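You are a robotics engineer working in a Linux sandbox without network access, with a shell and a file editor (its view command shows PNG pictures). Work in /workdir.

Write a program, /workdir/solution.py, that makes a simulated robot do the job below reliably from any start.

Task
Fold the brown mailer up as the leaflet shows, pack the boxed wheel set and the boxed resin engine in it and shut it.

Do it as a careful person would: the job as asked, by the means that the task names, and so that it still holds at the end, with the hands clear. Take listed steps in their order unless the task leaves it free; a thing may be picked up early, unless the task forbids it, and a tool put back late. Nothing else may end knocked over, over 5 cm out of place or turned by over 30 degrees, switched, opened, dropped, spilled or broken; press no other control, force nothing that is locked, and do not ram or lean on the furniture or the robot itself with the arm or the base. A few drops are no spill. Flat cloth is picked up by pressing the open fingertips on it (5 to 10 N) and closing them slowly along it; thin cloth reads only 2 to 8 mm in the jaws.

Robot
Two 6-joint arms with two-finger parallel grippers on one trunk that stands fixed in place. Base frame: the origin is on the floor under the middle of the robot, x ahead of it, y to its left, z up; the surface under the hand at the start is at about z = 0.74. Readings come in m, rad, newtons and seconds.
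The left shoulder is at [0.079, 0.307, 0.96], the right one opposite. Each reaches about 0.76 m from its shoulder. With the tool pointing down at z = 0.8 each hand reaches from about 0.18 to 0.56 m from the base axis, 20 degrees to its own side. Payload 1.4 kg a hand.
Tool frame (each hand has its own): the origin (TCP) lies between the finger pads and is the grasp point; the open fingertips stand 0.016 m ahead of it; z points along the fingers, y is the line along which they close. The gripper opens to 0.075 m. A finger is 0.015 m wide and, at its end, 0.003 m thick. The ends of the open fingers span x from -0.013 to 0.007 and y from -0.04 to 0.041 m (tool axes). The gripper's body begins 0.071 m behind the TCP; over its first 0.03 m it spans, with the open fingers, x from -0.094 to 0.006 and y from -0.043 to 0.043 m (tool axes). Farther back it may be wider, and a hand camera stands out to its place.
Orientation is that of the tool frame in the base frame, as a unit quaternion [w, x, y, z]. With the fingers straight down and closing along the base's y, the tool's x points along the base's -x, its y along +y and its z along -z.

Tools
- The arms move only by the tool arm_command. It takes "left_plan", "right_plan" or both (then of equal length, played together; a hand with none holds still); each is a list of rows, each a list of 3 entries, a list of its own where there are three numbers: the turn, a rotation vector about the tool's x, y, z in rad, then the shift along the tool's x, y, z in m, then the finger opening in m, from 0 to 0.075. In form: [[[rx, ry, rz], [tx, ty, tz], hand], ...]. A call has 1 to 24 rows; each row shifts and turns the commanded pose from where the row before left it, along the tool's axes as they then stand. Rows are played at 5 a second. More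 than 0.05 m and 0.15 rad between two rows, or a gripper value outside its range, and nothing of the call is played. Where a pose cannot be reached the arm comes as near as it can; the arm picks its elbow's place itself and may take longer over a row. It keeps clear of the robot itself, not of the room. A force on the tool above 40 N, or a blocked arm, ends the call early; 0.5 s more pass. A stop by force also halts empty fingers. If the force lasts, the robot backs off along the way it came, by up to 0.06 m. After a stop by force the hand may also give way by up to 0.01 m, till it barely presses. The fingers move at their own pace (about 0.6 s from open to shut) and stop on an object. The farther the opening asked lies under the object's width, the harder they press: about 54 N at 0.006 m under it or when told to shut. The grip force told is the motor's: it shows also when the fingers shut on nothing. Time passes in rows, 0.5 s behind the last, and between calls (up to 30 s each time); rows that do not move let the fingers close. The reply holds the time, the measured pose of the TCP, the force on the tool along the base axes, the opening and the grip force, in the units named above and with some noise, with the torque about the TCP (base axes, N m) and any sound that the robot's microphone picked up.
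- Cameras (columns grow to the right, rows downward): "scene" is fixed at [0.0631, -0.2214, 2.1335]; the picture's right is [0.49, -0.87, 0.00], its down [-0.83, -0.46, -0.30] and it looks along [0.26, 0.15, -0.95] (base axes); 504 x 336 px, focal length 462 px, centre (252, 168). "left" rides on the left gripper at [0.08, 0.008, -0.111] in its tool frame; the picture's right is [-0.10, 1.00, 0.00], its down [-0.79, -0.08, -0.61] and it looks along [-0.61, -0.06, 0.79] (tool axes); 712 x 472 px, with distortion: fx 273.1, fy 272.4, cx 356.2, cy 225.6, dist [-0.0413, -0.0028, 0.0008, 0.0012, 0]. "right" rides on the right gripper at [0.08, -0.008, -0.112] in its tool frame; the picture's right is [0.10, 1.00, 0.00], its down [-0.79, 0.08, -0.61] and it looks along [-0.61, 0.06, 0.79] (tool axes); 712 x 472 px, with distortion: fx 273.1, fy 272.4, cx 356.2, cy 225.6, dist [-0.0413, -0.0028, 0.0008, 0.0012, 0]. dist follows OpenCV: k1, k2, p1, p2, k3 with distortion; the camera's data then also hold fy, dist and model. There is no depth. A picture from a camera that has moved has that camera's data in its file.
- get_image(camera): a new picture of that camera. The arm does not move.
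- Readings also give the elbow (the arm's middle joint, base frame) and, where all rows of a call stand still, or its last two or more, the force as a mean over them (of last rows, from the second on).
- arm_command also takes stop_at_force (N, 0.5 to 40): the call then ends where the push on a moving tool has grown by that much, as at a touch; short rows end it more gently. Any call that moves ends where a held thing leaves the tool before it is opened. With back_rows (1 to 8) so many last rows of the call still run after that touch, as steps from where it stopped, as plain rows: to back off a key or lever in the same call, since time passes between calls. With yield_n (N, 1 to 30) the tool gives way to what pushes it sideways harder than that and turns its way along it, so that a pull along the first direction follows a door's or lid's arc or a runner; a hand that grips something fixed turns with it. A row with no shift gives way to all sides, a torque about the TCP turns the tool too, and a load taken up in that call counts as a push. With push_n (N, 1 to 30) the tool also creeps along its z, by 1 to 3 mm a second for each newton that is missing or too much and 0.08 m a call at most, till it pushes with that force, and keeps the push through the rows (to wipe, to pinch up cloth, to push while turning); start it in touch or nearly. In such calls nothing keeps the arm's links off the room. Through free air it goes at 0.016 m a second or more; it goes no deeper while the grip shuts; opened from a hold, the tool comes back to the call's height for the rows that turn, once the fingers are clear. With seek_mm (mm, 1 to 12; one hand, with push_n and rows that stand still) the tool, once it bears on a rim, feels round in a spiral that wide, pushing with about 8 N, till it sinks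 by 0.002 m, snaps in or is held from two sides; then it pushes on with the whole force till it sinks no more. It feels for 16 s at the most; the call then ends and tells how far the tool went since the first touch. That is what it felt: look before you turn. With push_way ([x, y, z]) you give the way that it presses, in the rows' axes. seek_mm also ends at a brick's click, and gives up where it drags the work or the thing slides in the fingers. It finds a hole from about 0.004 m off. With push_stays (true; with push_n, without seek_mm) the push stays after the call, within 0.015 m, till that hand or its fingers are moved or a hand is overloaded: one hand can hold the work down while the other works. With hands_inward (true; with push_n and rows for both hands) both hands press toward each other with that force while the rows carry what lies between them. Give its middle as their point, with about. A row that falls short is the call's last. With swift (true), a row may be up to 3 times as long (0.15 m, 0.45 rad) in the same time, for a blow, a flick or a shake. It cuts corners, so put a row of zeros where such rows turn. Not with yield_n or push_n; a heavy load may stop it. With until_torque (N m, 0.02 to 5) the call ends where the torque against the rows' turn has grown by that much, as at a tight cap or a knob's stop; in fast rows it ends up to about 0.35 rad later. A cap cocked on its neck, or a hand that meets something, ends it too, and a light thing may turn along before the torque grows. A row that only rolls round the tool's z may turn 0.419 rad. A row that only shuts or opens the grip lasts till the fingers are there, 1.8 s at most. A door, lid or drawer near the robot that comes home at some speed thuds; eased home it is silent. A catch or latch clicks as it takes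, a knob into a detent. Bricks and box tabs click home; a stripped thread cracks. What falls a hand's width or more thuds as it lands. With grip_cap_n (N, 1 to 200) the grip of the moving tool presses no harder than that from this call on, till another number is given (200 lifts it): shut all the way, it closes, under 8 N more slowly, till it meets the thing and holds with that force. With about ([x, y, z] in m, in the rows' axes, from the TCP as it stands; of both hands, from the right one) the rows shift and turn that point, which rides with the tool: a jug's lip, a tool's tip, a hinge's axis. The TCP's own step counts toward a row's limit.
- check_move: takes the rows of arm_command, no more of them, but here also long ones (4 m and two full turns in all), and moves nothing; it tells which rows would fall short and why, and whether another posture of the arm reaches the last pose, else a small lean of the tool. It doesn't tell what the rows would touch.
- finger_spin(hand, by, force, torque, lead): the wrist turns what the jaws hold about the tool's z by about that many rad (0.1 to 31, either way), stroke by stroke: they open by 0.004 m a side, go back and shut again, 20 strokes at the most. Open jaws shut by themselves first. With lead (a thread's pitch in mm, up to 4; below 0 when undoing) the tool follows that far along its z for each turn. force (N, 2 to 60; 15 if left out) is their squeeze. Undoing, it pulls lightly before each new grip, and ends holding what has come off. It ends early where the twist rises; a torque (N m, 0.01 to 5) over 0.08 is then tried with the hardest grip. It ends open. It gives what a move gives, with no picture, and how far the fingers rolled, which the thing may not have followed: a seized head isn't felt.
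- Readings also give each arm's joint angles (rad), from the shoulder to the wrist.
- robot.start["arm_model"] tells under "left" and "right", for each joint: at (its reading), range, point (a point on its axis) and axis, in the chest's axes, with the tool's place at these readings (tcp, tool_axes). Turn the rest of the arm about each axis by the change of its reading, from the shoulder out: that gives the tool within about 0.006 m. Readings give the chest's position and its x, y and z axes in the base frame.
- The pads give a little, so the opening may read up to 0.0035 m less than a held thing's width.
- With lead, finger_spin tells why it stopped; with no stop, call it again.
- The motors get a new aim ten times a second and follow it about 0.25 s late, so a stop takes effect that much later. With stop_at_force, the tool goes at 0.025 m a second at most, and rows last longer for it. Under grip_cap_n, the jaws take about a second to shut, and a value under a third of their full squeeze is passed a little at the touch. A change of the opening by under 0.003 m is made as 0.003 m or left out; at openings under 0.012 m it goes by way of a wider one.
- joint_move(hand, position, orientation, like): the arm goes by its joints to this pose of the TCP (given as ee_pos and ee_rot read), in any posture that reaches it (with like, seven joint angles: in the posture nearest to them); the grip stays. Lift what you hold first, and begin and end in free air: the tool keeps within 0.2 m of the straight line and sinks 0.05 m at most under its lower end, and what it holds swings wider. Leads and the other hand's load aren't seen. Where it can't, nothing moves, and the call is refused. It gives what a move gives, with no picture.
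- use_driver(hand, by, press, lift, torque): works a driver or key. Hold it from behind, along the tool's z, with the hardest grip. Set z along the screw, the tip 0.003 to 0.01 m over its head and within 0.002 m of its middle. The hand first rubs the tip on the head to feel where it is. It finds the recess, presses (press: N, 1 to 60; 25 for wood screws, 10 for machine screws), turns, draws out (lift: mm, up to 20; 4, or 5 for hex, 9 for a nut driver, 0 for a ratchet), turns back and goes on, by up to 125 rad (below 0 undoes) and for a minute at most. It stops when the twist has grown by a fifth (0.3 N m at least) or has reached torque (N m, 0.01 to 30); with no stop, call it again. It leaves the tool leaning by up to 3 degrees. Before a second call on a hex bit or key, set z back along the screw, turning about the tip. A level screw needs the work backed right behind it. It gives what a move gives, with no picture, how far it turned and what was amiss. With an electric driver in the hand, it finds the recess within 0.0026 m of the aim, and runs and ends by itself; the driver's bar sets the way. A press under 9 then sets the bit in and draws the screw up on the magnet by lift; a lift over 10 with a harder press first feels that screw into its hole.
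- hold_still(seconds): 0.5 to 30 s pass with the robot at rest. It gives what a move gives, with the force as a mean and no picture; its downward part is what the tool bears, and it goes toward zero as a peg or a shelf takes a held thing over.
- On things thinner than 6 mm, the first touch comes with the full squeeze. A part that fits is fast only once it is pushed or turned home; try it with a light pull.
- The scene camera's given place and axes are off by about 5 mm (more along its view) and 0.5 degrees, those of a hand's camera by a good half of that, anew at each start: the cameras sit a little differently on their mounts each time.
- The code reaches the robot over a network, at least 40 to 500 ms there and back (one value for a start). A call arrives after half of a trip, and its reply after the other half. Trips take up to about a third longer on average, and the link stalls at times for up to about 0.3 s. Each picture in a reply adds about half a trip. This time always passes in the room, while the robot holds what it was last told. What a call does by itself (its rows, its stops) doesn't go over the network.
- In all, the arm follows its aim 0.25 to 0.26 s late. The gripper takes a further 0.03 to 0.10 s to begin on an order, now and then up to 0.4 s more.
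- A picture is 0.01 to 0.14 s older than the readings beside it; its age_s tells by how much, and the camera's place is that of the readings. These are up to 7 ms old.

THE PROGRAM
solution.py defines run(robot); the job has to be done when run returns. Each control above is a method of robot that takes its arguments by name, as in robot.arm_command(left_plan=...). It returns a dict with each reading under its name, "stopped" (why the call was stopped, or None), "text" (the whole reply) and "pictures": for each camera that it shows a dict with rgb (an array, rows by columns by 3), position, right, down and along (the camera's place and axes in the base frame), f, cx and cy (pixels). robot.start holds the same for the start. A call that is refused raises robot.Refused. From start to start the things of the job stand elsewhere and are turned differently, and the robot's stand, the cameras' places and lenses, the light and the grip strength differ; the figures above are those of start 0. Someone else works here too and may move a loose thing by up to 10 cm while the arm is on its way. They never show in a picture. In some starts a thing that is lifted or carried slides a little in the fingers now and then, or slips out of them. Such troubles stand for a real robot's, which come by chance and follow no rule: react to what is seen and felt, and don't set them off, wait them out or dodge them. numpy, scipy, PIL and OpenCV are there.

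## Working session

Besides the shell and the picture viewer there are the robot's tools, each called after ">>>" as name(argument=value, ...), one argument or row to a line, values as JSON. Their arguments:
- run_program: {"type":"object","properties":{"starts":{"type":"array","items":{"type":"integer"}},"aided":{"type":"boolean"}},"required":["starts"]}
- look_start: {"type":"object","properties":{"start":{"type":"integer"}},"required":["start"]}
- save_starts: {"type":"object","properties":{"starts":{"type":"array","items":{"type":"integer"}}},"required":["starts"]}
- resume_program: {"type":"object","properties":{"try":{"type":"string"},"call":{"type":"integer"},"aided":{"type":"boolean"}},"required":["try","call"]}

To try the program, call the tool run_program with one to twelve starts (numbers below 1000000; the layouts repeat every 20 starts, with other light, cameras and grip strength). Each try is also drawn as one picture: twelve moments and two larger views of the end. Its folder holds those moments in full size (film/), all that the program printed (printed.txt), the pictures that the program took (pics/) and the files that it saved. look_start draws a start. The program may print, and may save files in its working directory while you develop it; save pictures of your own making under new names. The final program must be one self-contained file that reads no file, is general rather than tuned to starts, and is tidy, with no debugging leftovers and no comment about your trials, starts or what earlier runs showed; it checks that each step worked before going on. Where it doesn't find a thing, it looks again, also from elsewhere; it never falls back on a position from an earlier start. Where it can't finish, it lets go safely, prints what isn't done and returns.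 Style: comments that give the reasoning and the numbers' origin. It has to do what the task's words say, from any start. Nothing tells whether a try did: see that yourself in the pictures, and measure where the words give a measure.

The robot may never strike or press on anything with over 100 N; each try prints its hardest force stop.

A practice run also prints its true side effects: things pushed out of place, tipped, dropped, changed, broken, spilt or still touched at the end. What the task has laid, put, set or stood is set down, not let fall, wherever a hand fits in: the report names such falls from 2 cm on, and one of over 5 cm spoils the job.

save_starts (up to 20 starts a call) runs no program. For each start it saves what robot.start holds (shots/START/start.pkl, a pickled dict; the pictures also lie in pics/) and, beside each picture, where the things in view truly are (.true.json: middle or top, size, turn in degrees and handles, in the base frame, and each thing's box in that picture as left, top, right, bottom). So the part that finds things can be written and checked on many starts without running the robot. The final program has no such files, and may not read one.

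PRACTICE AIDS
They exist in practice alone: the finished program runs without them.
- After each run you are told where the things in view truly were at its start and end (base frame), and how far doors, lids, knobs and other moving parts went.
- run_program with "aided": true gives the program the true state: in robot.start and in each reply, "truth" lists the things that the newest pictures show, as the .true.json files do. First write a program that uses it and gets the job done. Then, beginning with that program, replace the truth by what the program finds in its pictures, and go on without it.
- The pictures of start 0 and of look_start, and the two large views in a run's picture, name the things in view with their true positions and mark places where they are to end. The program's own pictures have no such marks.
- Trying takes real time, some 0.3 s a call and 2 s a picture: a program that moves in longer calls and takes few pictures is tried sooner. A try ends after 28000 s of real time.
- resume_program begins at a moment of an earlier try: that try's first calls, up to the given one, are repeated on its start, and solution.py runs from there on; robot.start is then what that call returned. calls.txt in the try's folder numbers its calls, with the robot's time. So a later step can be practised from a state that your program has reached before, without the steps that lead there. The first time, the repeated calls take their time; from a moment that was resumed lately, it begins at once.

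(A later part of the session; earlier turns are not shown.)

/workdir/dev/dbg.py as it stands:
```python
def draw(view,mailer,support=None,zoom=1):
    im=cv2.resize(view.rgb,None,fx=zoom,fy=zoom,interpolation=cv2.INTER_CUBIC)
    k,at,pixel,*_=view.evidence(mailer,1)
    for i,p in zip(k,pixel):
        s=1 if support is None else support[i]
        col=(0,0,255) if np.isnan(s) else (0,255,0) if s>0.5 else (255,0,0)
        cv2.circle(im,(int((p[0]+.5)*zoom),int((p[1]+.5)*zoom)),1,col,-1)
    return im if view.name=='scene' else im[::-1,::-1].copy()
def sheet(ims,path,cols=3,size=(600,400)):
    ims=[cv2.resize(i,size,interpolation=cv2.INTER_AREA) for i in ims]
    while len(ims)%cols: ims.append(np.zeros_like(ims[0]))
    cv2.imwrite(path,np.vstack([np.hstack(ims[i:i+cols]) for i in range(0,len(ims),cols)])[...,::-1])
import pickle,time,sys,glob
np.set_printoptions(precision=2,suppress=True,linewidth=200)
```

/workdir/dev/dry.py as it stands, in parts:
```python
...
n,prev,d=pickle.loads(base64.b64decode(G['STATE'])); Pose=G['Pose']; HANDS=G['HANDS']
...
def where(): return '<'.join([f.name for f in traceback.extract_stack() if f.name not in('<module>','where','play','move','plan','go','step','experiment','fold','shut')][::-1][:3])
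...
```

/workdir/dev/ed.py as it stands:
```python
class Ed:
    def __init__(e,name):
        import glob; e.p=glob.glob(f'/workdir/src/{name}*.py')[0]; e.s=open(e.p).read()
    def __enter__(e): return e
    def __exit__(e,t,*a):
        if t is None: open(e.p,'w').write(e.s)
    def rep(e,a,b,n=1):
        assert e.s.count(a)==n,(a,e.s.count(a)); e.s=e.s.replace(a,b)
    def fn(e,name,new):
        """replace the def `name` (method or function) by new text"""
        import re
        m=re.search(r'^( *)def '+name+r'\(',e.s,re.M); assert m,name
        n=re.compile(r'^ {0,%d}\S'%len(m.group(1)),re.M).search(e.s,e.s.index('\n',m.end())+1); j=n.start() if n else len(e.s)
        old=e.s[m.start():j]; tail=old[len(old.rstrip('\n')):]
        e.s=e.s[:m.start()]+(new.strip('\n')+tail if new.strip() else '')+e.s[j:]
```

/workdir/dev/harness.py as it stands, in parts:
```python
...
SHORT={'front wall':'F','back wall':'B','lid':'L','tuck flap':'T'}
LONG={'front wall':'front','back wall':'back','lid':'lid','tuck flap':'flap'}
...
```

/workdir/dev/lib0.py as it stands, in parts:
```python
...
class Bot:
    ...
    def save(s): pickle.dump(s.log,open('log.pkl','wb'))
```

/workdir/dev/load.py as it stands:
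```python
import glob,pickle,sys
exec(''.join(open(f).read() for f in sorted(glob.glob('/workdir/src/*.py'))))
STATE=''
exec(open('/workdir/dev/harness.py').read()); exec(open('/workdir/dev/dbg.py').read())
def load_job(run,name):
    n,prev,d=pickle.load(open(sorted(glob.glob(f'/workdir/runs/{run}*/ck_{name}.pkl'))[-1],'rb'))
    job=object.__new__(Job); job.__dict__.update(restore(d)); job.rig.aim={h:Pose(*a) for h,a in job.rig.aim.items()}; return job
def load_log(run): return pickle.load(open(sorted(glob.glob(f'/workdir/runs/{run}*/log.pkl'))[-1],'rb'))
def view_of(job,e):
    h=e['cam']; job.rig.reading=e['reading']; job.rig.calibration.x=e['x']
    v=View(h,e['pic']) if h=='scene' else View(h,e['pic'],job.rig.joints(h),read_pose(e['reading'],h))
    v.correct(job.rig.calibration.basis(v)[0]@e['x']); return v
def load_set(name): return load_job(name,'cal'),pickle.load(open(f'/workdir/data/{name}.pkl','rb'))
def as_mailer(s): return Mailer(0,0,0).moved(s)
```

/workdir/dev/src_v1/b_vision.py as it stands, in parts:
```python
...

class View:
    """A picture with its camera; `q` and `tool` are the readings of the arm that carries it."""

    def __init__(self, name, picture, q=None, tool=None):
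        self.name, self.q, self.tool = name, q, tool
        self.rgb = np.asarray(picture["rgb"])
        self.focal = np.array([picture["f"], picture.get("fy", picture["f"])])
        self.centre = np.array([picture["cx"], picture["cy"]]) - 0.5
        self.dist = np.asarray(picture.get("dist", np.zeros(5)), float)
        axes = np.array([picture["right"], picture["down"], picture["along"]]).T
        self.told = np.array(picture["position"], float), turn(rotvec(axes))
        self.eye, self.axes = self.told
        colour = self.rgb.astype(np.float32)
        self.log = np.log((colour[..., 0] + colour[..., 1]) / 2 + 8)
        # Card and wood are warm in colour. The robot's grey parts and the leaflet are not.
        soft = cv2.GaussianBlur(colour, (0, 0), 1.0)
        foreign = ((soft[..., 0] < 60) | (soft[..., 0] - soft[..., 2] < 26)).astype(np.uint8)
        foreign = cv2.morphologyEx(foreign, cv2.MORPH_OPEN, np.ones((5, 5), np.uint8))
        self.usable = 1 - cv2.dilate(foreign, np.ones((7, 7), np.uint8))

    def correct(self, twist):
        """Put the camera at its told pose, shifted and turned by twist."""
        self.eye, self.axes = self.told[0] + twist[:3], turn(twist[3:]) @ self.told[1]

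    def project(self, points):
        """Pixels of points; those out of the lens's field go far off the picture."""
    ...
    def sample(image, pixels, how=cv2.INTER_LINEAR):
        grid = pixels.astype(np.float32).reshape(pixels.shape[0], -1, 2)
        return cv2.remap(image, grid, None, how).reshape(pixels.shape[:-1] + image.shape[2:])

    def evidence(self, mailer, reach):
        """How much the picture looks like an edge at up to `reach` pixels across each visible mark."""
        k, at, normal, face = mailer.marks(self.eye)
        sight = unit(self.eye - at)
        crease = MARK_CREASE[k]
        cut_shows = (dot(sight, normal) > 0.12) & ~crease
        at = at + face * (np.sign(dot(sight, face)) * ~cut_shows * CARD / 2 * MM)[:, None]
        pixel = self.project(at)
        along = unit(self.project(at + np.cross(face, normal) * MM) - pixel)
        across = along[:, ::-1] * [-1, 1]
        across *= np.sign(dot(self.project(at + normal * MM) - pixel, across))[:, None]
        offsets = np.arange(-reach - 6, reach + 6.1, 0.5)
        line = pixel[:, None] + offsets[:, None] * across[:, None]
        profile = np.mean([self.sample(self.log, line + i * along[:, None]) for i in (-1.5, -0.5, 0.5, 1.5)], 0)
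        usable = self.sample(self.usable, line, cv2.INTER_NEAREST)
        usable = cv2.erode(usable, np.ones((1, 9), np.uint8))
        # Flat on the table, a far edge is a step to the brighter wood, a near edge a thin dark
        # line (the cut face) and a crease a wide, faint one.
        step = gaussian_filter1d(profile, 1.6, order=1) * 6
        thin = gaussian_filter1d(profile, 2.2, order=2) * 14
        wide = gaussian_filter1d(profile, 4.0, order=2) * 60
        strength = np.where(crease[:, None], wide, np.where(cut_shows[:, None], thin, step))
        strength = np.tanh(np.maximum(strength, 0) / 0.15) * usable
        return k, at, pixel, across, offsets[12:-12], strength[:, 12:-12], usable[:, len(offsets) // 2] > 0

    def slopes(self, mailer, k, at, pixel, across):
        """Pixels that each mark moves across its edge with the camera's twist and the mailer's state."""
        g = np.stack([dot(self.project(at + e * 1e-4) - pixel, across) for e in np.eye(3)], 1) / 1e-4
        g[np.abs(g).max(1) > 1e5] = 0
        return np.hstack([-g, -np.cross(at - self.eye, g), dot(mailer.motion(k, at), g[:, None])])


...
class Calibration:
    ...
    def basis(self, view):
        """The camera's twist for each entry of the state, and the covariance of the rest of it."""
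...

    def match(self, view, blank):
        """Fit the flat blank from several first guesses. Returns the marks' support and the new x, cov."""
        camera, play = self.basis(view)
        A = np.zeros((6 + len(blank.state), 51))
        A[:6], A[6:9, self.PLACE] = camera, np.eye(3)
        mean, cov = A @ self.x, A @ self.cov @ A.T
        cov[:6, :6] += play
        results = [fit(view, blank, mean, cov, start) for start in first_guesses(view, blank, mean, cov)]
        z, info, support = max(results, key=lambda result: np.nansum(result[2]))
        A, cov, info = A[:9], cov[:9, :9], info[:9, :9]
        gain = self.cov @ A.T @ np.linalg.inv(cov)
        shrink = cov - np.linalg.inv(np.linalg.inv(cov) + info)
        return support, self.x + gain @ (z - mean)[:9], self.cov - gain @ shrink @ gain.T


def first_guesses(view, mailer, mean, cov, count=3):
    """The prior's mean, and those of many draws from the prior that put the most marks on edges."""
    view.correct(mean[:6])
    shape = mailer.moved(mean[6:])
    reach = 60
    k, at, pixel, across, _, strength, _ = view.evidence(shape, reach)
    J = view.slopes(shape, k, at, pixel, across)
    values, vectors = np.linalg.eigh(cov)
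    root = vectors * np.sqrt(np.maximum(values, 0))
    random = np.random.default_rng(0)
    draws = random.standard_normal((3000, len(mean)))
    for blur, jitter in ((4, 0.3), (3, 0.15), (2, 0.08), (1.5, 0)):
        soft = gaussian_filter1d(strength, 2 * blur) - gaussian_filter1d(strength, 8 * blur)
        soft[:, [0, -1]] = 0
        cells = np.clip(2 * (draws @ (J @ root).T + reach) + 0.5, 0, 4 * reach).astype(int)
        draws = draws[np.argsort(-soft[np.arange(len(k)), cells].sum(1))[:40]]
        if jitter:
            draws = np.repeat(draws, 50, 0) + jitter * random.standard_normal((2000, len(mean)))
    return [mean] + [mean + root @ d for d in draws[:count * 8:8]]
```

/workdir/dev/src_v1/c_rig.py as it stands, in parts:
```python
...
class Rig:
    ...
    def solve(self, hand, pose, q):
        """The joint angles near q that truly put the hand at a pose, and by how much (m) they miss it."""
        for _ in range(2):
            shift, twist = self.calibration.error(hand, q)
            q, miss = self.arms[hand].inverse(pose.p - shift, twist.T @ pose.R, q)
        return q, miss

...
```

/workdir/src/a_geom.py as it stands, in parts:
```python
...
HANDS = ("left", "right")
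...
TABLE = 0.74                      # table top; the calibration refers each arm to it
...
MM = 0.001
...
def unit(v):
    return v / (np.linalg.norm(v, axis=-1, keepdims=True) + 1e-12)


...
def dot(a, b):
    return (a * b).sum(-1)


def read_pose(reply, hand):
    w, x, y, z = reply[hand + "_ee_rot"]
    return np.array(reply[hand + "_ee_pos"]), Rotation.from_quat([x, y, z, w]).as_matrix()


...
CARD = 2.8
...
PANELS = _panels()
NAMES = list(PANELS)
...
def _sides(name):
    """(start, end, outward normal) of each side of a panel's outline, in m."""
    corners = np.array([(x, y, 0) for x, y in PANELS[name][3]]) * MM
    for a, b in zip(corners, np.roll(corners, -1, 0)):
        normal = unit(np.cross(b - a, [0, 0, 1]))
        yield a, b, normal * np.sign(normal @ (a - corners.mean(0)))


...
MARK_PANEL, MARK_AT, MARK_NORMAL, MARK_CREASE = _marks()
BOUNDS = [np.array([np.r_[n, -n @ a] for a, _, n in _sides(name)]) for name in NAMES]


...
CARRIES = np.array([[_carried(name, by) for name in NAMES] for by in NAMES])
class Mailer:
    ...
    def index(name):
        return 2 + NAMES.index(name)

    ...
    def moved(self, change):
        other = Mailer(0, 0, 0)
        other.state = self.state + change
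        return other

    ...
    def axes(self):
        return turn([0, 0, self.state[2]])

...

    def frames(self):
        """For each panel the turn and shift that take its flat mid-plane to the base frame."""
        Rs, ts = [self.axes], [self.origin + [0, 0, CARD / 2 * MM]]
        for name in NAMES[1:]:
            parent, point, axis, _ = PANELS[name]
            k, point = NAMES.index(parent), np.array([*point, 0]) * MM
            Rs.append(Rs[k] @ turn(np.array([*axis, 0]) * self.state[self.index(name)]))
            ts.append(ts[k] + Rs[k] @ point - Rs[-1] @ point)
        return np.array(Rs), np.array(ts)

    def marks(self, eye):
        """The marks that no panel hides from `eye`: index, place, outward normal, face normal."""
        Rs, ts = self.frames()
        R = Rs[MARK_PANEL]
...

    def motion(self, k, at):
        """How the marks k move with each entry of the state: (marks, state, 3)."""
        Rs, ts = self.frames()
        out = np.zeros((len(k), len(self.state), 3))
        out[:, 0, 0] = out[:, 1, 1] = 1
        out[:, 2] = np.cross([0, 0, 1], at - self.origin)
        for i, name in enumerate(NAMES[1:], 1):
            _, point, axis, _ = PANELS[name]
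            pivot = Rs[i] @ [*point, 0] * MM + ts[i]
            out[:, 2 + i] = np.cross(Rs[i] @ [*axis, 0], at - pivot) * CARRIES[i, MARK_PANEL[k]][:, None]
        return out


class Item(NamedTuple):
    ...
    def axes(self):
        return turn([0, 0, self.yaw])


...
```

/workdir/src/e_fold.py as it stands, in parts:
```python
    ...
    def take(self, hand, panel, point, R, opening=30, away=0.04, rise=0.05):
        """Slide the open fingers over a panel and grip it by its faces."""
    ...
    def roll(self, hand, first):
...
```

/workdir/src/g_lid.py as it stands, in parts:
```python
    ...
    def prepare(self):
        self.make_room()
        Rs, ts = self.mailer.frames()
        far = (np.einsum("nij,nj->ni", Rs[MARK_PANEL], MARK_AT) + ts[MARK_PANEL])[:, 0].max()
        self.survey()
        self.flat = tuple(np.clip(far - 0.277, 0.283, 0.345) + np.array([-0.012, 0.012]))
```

View /workdir/v/a.png

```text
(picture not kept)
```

```bash
cd /workdir; mkdir -p bak; cp -r src bak/src_0530; cat > /tmp/e1.py <<'EOF'
exec(open('/workdir/dev/ed.py').read())
with Ed('a_') as e:
    e.rep('''BOUNDS = [np.array([np.r_[n, -n @ a] for a, _, n in _sides(name)]) for name in NAMES]
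''','''# Each panel drawn on the flat blank, one cell to the mm: SHAPES[panel, y + 300, x + 300].
SHAPES = np.array([cv2.fillPoly(np.zeros((600, 600), np.uint8), [np.round(np.add(outline, 300)).astype(np.int32)], 1) > 0
                   for *_, outline in PANELS.values()])
PIVOTS = np.array([(*point, 0) for _, point, _, _ in PANELS.values()]) * MM
HINGES = np.array([(*axis, parent is None) for parent, _, axis, _ in PANELS.values()], float)
''')
    e.fn('frames','''
    def frames(self):
        """For each panel the turn and shift that take its flat mid-plane to the base frame."""
        turns = self.state[..., 2:, None] * HINGES
        Rs = Rotation.from_rotvec(turns.reshape(-1, 3)).as_matrix().reshape(*turns.shape, 3)
        ts = PIVOTS - apply(Rs, PIVOTS)
        ts[..., 0, :2], ts[..., 0, 2] = self.state[..., :2], TABLE + CARD / 2 * MM
        for i, name in enumerate(NAMES[1:], 1):
            k = NAMES.index(PANELS[name][0])
            ts[..., i, :] = ts[..., k, :] + apply(Rs[..., k, :, :], ts[..., i, :])
            Rs[..., i, :, :] = Rs[..., k, :, :] @ Rs[..., i, :, :]
        return Rs, ts
''')
    e.fn('marks','''
    def marks(self, k=slice(None)):
        """Place, outward normal and face normal of the marks k."""
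        Rs, ts = self.frames()
        R = Rs[..., MARK_PANEL[k], :, :]
        return apply(R, MARK_AT[k]) + ts[..., MARK_PANEL[k], :], apply(R, MARK_NORMAL[k]), R[..., 2]

    def cover(self, eye, points):
        """Whether a panel hides each point from `eye`, and whether the line of sight meets any panel at all."""
        Rs, ts = (part.astype(np.float32) for part in self.frames())
        start = (eye - ts).astype(np.float32)[..., None, :] @ Rs
        ray = (points - eye).astype(np.float32)[..., None, :, :] @ Rs
        share = -start[..., 2] / (ray[..., 2] + 1e-9)
        x, y = (np.clip((start[..., i] + ray[..., i] * share) / MM + 300.5, 0, 599).astype(np.int32) for i in (0, 1))
        meets = SHAPES.take((np.arange(len(NAMES), dtype=np.int32)[:, None] * 600 + y) * 600 + x) & (share > 0)
        return (meets & ((1 - share) * np.abs(ray[..., 2]) > 2 * MM)).any(-2), meets.any(-2)
''')
    e.fn('motion','''
    def motion(self, k, at):
        """How the marks k move with each entry of the state: (marks, state, 3)."""
        Rs, ts = self.frames()
        turning = np.cross(apply(Rs, HINGES), at[:, None] - apply(Rs, PIVOTS) - ts) * CARRIES.T[MARK_PANEL[k], :, None]
        return np.hstack([np.tile(np.eye(3)[:2], (len(k), 1, 1)), turning])
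''')
    e.rep('''def read_pose(''','''def apply(matrices, vectors):
    return np.einsum("...ij,...j->...i", matrices, vectors)


def read_pose(''')
with Ed('f_') as e:
    e.rep('''        Rs, ts = self.mailer.frames()
        marks = np.einsum("nij,nj->ni", Rs[MARK_PANEL], MARK_AT) + ts[MARK_PANEL]
        return np.linalg.norm((marks - point)[:, :2], axis=1).min()''','''        return np.linalg.norm((self.mailer.marks()[0] - point)[:, :2], axis=1).min()''')
with Ed('g_') as e:
    e.rep('''        Rs, ts = self.mailer.frames()
        far = (np.einsum("nij,nj->ni", Rs[MARK_PANEL], MARK_AT) + ts[MARK_PANEL])[:, 0].max()''','''        far = self.mailer.marks()[0][:, 0].max()''')
with Ed('b_') as e:
    e.rep('''        foreign = ((soft[..., 0] < 60) | (soft[..., 0] - soft[..., 2] < 26)).astype(np.uint8)
''','''        red, green, blue = np.log(soft + 3).transpose(2, 0, 1)
        cast = 0 if name == "scene" else np.median((red - blue)[-90:-20, 290:420])
        warmth = red - blue - cast
        self.hue = np.where(warmth > 0.25, red - green - 0.45 * (green - blue), 0)
        foreign = ((warmth < 0.25) & (soft[..., 0] < 120)).astype(np.uint8)
''')
    e.fn('evidence','''
    def outline(self, mailer, k=slice(None)):
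        """The marks k as they would show: place, pixel, outward direction in the picture, and kind of edge."""
        at, normal, face = mailer.marks(k)
        hidden, backed = mailer.cover(self.eye, at + 1.5 * MM * normal)
        sight = unit(self.eye - at)
        cut = (dot(sight, normal) > 0.12) & ~MARK_CREASE[k]
        flat = MARK_CREASE[k] & (np.abs(mailer.state[..., 2 + MARK_PANEL[k]]) < 0.5)
        at = at + face * (np.sign(dot(sight, face)) * ~cut * CARD / 2 * MM)[..., None]
        pixel = self.project(at)
        along = unit(self.project(at + np.cross(face, normal) * MM) - pixel)
        across = along[..., ::-1] * [-1, 1] * np.sign(dot(sight, face))[..., None]
        return at, pixel, across, np.select([hidden, cut, flat, backed], [HIDDEN, CUT, CREASE, INNER], RIM)

    def evidence(self, mailer, reach):
        """How much the picture looks like an edge at up to `reach` pixels across each visible mark."""
        outline = self.outline(mailer)
        k = np.flatnonzero(outline[3] != HIDDEN)
        at, pixel, across, kind = (part[k] for part in outline)
        offsets = np.arange(-reach - 6, reach + 6.1, 0.5)
        line = pixel[:, None] + offsets[:, None] * across[:, None]
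        along = across[:, None, ::-1] * [1, -1]
        profile = np.mean([self.sample(self.log, line + i * along) for i in (-1.5, -0.5, 0.5, 1.5)], 0)
        usable = self.sample(self.usable, line, cv2.INTER_NEAREST)
        usable = cv2.erode(usable, np.ones((1, 9), np.uint8))
        step = gaussian_filter1d(profile, 1.6, order=1) * 6
        thin = gaussian_filter1d(profile, 2.2, order=2) * 14
        wide = gaussian_filter1d(profile, 4.0, order=2) * 60
        strength = np.choose(kind[:, None], [step, np.abs(step), thin, wide])
        strength = np.tanh(np.maximum(strength, 0) / 0.15) * usable
        return k, at, pixel, across, offsets[12:-12], strength[:, 12:-12], usable[:, len(offsets) // 2] > 0
''')
    e.rep('''class View:''','''# How an edge shows: as a step to the brighter ground, as a step between two panels, as a thin dark
# line (the cut face) or as a wide, faint one (a flat crease).
RIM, INNER, CUT, CREASE, HIDDEN = range(5)


class View:''')
    e.fn('fit','''
def fit(views, mailer, mean, cov, start=None, widths=(8, 5, 3, 2, 1.4, 1.2)):
    """Fit [change of the mailer's state, each camera's twist], with a Gaussian prior, to the pictures' edges.

    Returns the values, the pictures' information on them and, for each picture and mark, how well
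    it found an edge (nan where it is hidden)."""
    z, size = (mean if start is None else start).copy(), len(mailer.state)
    for width in widths:
        shape, rows = mailer.moved(z[:size]), []
        for i, view in enumerate(views):
            view.correct(z[size + 6 * i:][:6])
            k, at, pixel, across, offsets, strength, usable = view.evidence(shape, int(2.5 * width) + 1)
            slopes = view.slopes(shape, k, at, pixel, across)
            slopes = np.hstack([slopes[:, :size], np.kron(np.eye(len(views))[i], slopes[:, size:])])
            rows.append((k + i * len(MARK_PANEL), slopes, strength, usable))
        k, J, strength, usable = map(np.concatenate, zip(*rows))
        before, after = np.roll(strength, 1, 1), np.roll(strength, -1, 1)
        peaks = ((strength >= before) & (strength > after)) * strength ** 2
        places = offsets + np.clip((before - after) / 4 / np.minimum(before + after - 2 * strength, -1e-9), -0.25, 0.25)
        z0 = z
        for _ in range(5):
            pull = peaks * np.exp(-0.5 * ((places - (J @ (z - z0))[:, None]) / width) ** 2)
            total = pull.sum(1)
            found = total / (total + 0.1)
            # Neighbouring marks err alike, so about ten of them count as one measurement.
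            weighted = J.T * found / (10 * width ** 2)
            info = weighted @ J
            target = weighted @ ((pull * places).sum(1) / (total + 1e-9) + J @ (z0 - mean))
            z = mean + cov @ np.linalg.solve(info @ cov + np.eye(len(z)), target)
    for view, twist in zip(views, z[size:].reshape(-1, 6)):
        view.correct(twist)
    support = np.full((len(views), len(MARK_PANEL)), np.nan)
    support.flat[k[usable]] = found[usable]
    return z, info, support
''')
    e.rep("np.hstack([-g, -np.cross(at - self.eye, g), dot(mailer.motion(k, at), g[:, None])])","np.hstack([dot(mailer.motion(k, at), g[:, None]), -g, -np.cross(at - self.eye, g)])")
    e.fn('match','''
    def match(self, view, blank):
        """Fit the flat blank from several first guesses. Returns the marks' support and the new x, cov."""
        camera, play = self.basis(view)
        A = np.zeros((len(blank.state) + 6, 51))
        A[:3, self.PLACE], A[-6:] = np.eye(3), camera
        mean, cov = A @ self.x, A @ self.cov @ A.T
        cov[-6:, -6:] += play
        results = [fit([view], blank, mean, cov, start) for start in first_guesses(view, blank, mean, cov)]
        z, info, support = max(results, key=lambda result: np.nansum(result[2]))
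        free = np.r_[:3, -6:0]
        A, cov, info = A[free], cov[free][:, free], info[free][:, free]
        gain = self.cov @ A.T @ np.linalg.inv(cov)
        shrink = cov - np.linalg.inv(np.linalg.inv(cov) + info)
        return support, self.x + gain @ (z - mean)[free], self.cov - gain @ shrink @ gain.T
''')
    e.rep('''    view.correct(mean[:6])
    shape = mailer.moved(mean[6:])''','''    view.correct(mean[-6:])
    shape = mailer.moved(mean[:-6])''')
EOF
python3 /tmp/e1.py; grep -n "BOUNDS\|\.marks(" dev/design.py dev/dry.py | head; cat > /tmp/t2.py <<'EOF'
exec(open('/workdir/dev/load.py').read())
from scipy.linalg import block_diag
def from_truth(job,s):
    views=[view_of(job,e) for e in s['pics']]; cal=job.rig.calibration; m=as_mailer(s['true'])
    B=[cal.basis(v) for v in views]
    mean=np.r_[np.zeros(19),*[A@cal.x for A,_ in B]]; cov=block_diag(np.diag(np.r_[0.01,0.01,0.05,[0.15]*16]**2),*[A@cal.cov@A.T+P for A,P in B])
    z,info,sup=fit(views,m,mean,cov,widths=(4,3,2,1.4,1.2)); return views,m.moved(z[:19]),z,sup,np.sqrt(np.diag(np.linalg.inv(info+np.linalg.inv(cov))))
if __name__=='__main__':
  job,S=load_set('094_start32'); ims=[]; K=['x','y','a']+[[SHORT[k] for k,v in LONG.items() if v==n][0] for n in NAMES[1:]]
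  for i,s in enumerate(S):
    t=time.time(); views,m,z,sup,sd=from_truth(job,s); d=z[:19]*np.r_[1000,1000,[57.3]*17]
    print(i,s['step'][:22],'%.2f'%np.nanmean(sup),d[:3].round(1),' '.join('%s%+.0f'%(k,x) for k,x in zip(K[3:],d[3:]) if abs(x)>3))
    if i in(14,21,30): ims+=[draw(v,m,u,2)[300:,300:1150] for v,u in zip(views,sup)]
  print(time.time()-t); sheet(ims,'v/a.png',2,(850,644))
EOF
python3 /tmp/t2.py
```

```text
dev/design.py:34:            A=(W-ts[i]*1000)@Rs[i]; e=np.maximum((A@BOUNDS[i][:,:3].T+BOUNDS[i][:,3]*1000).max(1),np.abs(A[:,2])-1.4); k=e.argmin()
dev/design.py:65:        e=(g@BOUNDS[i][:,:3].T+BOUNDS[i][:,3]*1000).max(1); g=g[e<0]; e=e[e<0]
0 prepare 0.74 [-0.9  0.1 -0.1] lt-3 li+3 lw+5 rt-3 ri+3 rw+4
1 bring the mailer withi 0.73 [-0.7 -0.1  0.3] lt-3 li+3 lw+6 rw+3
2 raise an ear of the ba 0.74 [-1.  -0.5 -0.5] lw+4 rt-3 rw+5
3 raise an ear of the ba 0.74 [-1.2 -0.5 -0.6] lw+3 rw+6
4 raise an ear of the ba 0.74 [-1.4 -0.1 -0.6] lw+3 rt-3 rw+6
5 raise the back wall 0.71 [-1.6  0.2 -0.4] lw+7 rw+6
6 raise the back wall 0.74 [-1.9 -0.2  0.3] lw+11 rt-3 ri+3 rw+7
7 bring the mailer withi 0.75 [-1.6 -0.5  0.2] lw+11 rt-4 ri+3 rw+6
8 bring the mailer withi 0.75 [-1.7 -0.  -0.2] lw+10 rt-4 ri+3 rw+7
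9 lift the left side off 0.75 [-1.8  0.2 -0.4] lw+9 rt-3 rw+7
10 lift the right side of 0.75 [-2.   0.4 -0.2] lw+9 rw+8
11 tip the front wall up 0.70 [-1.7 -0.6 -0.5] lw+9 rw+7
12 tip the front wall up 0.75 [-1.8 -0.6 -0.6] lw+9 ri+3 rw+8
13 stand the front wall u 0.77 [-1.5 -0.2 -0.1] lw+10 rw+9
14 fold the left front ea 0.77 [-1.5  0.6  0.1] lw+10 ri+3 rw+8
15 fold the right front e 0.78 [-1.4  0.5 -0. ] lw+10 rw+8
16 bring the mailer withi 0.74 [-1.7  0.2 -0.5] lw+10 rw+7
17 stand the back wall up 0.79 [-2.4 -0.2 -0.3] lw-4 rbe+3
18 fold the right back ea 0.80 [-3.1  0.  -0.4] lbe+3 lw-3
19 raise the right side 0.77 [-1.9  0.7 -0.2] T+3 lw-8 rfe-3 rt+8 ri-6
20 raise the left side 0.79 [-1.3 -0.5 -0.2] T+4 lfe-4 lo-3 lt+7 lw-8 rfe-4
21 bend the right side in 0.77 [-1.1  0.7  0. ] lt+8 li-4 lw+4 rfe-6 rw+4
22 roll the left side ove 0.76 [-1.8 -0.3  0.5] rfe-4
23 roll the left side ove 0.74 [-2.3 -0.4 -0.2] lw+12
24 roll the left side ove 0.72 [-1.3  0.8  0.2] lbe+3 rfe-5 rt+4 ri-3
25 roll the left side ove 0.77 [-1.7  0.4 -0.3] F+3 lfe-3 lt+4 li-5 lw-4 rbe-3
26 roll the right side ov 0.71 [-0.  -1.  -0.4] lt-7 li+6 rt-4
27 roll the right side ov 0.77 [-2.9 -0.8  0.2] F+4 rt-8 ri+5
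28 roll the right side ov 0.77 [-3.4  0.4  0.3] F+4 lfe-4 rbe-4 rt-9 ri+7
29 pack 0.77 [-3.3  0.4  0.2] F+4 lfe-5 lbe+3 rbe-4 rt-9 ri+7
30 pack 0.71 [-3.9 -1.   0.2] F-7 lfe+10 rfe-9 rbe-5 ro-4 rt+8
31 crease the left wing o 0.72 [-3.9  0.2  0.1] F-9 T+3 lbe+3 lo+3 rfe-6 rbe-3 ro-5 rt+8
32 crease the right wing  0.72 [-3.3 -0.2  0.3] F-8 lfe+10 rfe-9 rbe-7 ro-4 rt+6 rw-4
33 crease the tuck flap 0.75 [-3.2 -0.4  0.4] F-8 lfe+11 lw-3 rfe-8 rbe-6 ro-4 rt+7 rw-4
34 fold the tuck flap in 0.72 [-3.3 -1.2 -0.6] F-9 lfe+11 lo+3 rfe-9 rbe-3 ro-4 rt+6 rw-3
35 fold the right wing in 0.73 [-3.1 -0.6  0.4] F-8 T+4 lfe+11 rfe-8 rbe-6 ro-4 rt+7 rw+9
36 fold the left wing in 0.73 [-2.9 -0.   0.1] F-8 T+7 lfe+9 lbe-3 lo+3 lw+7 rfe-9 rbe-7 ro-4 rt+7 rw+7
37 shut the lid 0.79 [-0.9 -2.  -0.7] T+5 ro+5 rt+4
38 shut the lid 0.83 [-1.5 -1.  -0.1] lo+4 ro+4
0.12213563919067383
```

View /workdir/v/a.png

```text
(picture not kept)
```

```bash
cd /workdir; sed -n 13,17p dev/design.py | cut -c1-420; sed -i '6i BOUNDS=[np.array([np.r_[n,-n@a] for a,_,n in _sides(name)]) for name in NAMES]' dev/design.py; cat > /tmp/t3.py <<'EOF'
exec(open('/workdir/dev/load.py').read())
from scipy.linalg import block_diag
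res=3; xs=np.arange(-130,295,1/res); ys=np.arange(0,240,1/res); G=np.stack(np.broadcast_arrays(xs[None],ys[:,None],0),-1)*MM
acc=np.zeros(G.shape); wt=np.zeros(G.shape[:2])
for f in sorted(glob.glob('data/*.pkl')):
    name=f[5:-4]; job=load_job(name,'cal'); cal=job.rig.calibration; x=cal.x.copy()
    for e in [e for e in load_log(name) if e.get('cam') in HANDS and e['n']<31][2:]:
        e['x']=x; v=view_of(job,e); A,P=cal.basis(v)
        z,_,sup=fit([v],job.mailer,np.r_[np.zeros(19),A@x],block_diag(np.zeros((19,19)),A@cal.cov@A.T+P),widths=(4,3,2,1.4,1.2))
        if np.nanmean(sup)<0.55: continue
        for s in(1,-1):
            W=(G*[1,s,1])@job.mailer.axes.T+job.mailer.origin+[0,0,CARD*MM]; px=v.project(W); d=v.eye-W; r=np.linalg.norm(d,axis=2)
            w=v.sample(v.usable,px,cv2.INTER_NEAREST)*(d[...,2]/r)**4/r**4; acc+=v.sample(v.rgb,px)*w[...,None]; wt+=w
im=np.clip((acc/(wt[...,None]+1e-9)-90)*2,0,255).astype(np.uint8); np.save('/tmp/mean.npy',im)
for p in MARK_AT*1000: cv2.circle(im,(int((p[0]+130)*res),int(p[1]*res)),1,(0,0,255),-1)
cv2.imwrite('v/a.png',im[...,::-1])
EOF
time python3 /tmp/t3.py
```

```text
PIECES=[]
for s in(-1,1):
    PIECES+=[('f%+d'%s,s,_blk(-4,7,0,3*s,16)+_blk(-45,7,0,16*s,-30)),('u%+d'%s,s,_blk(-45,7,0,16*s,-30)+_blk(-88,7,0,23*s,-58)+_blk(-88,7,0,23*s,-71))]
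PIECES+=[('palm',0,_blk(-94,6,-43,43,-71)+_blk(-94,6,-43,43,-98)),('cyl',0,_cyl(-44,32,-98,-215)),('cam',0,_blk(70,105,-22,22,-102)+_blk(70,105,-22,22,-138)),('rod',0,_blk(-15,80,-12,12,-118)+_blk(-15,80,-12,12,-130))]
HULLS=[ConvexHull(np.array(p[2],float)) for p in PIECES]
real	1m27.862s
user	1m22.039s
sys	0m4.751s
```

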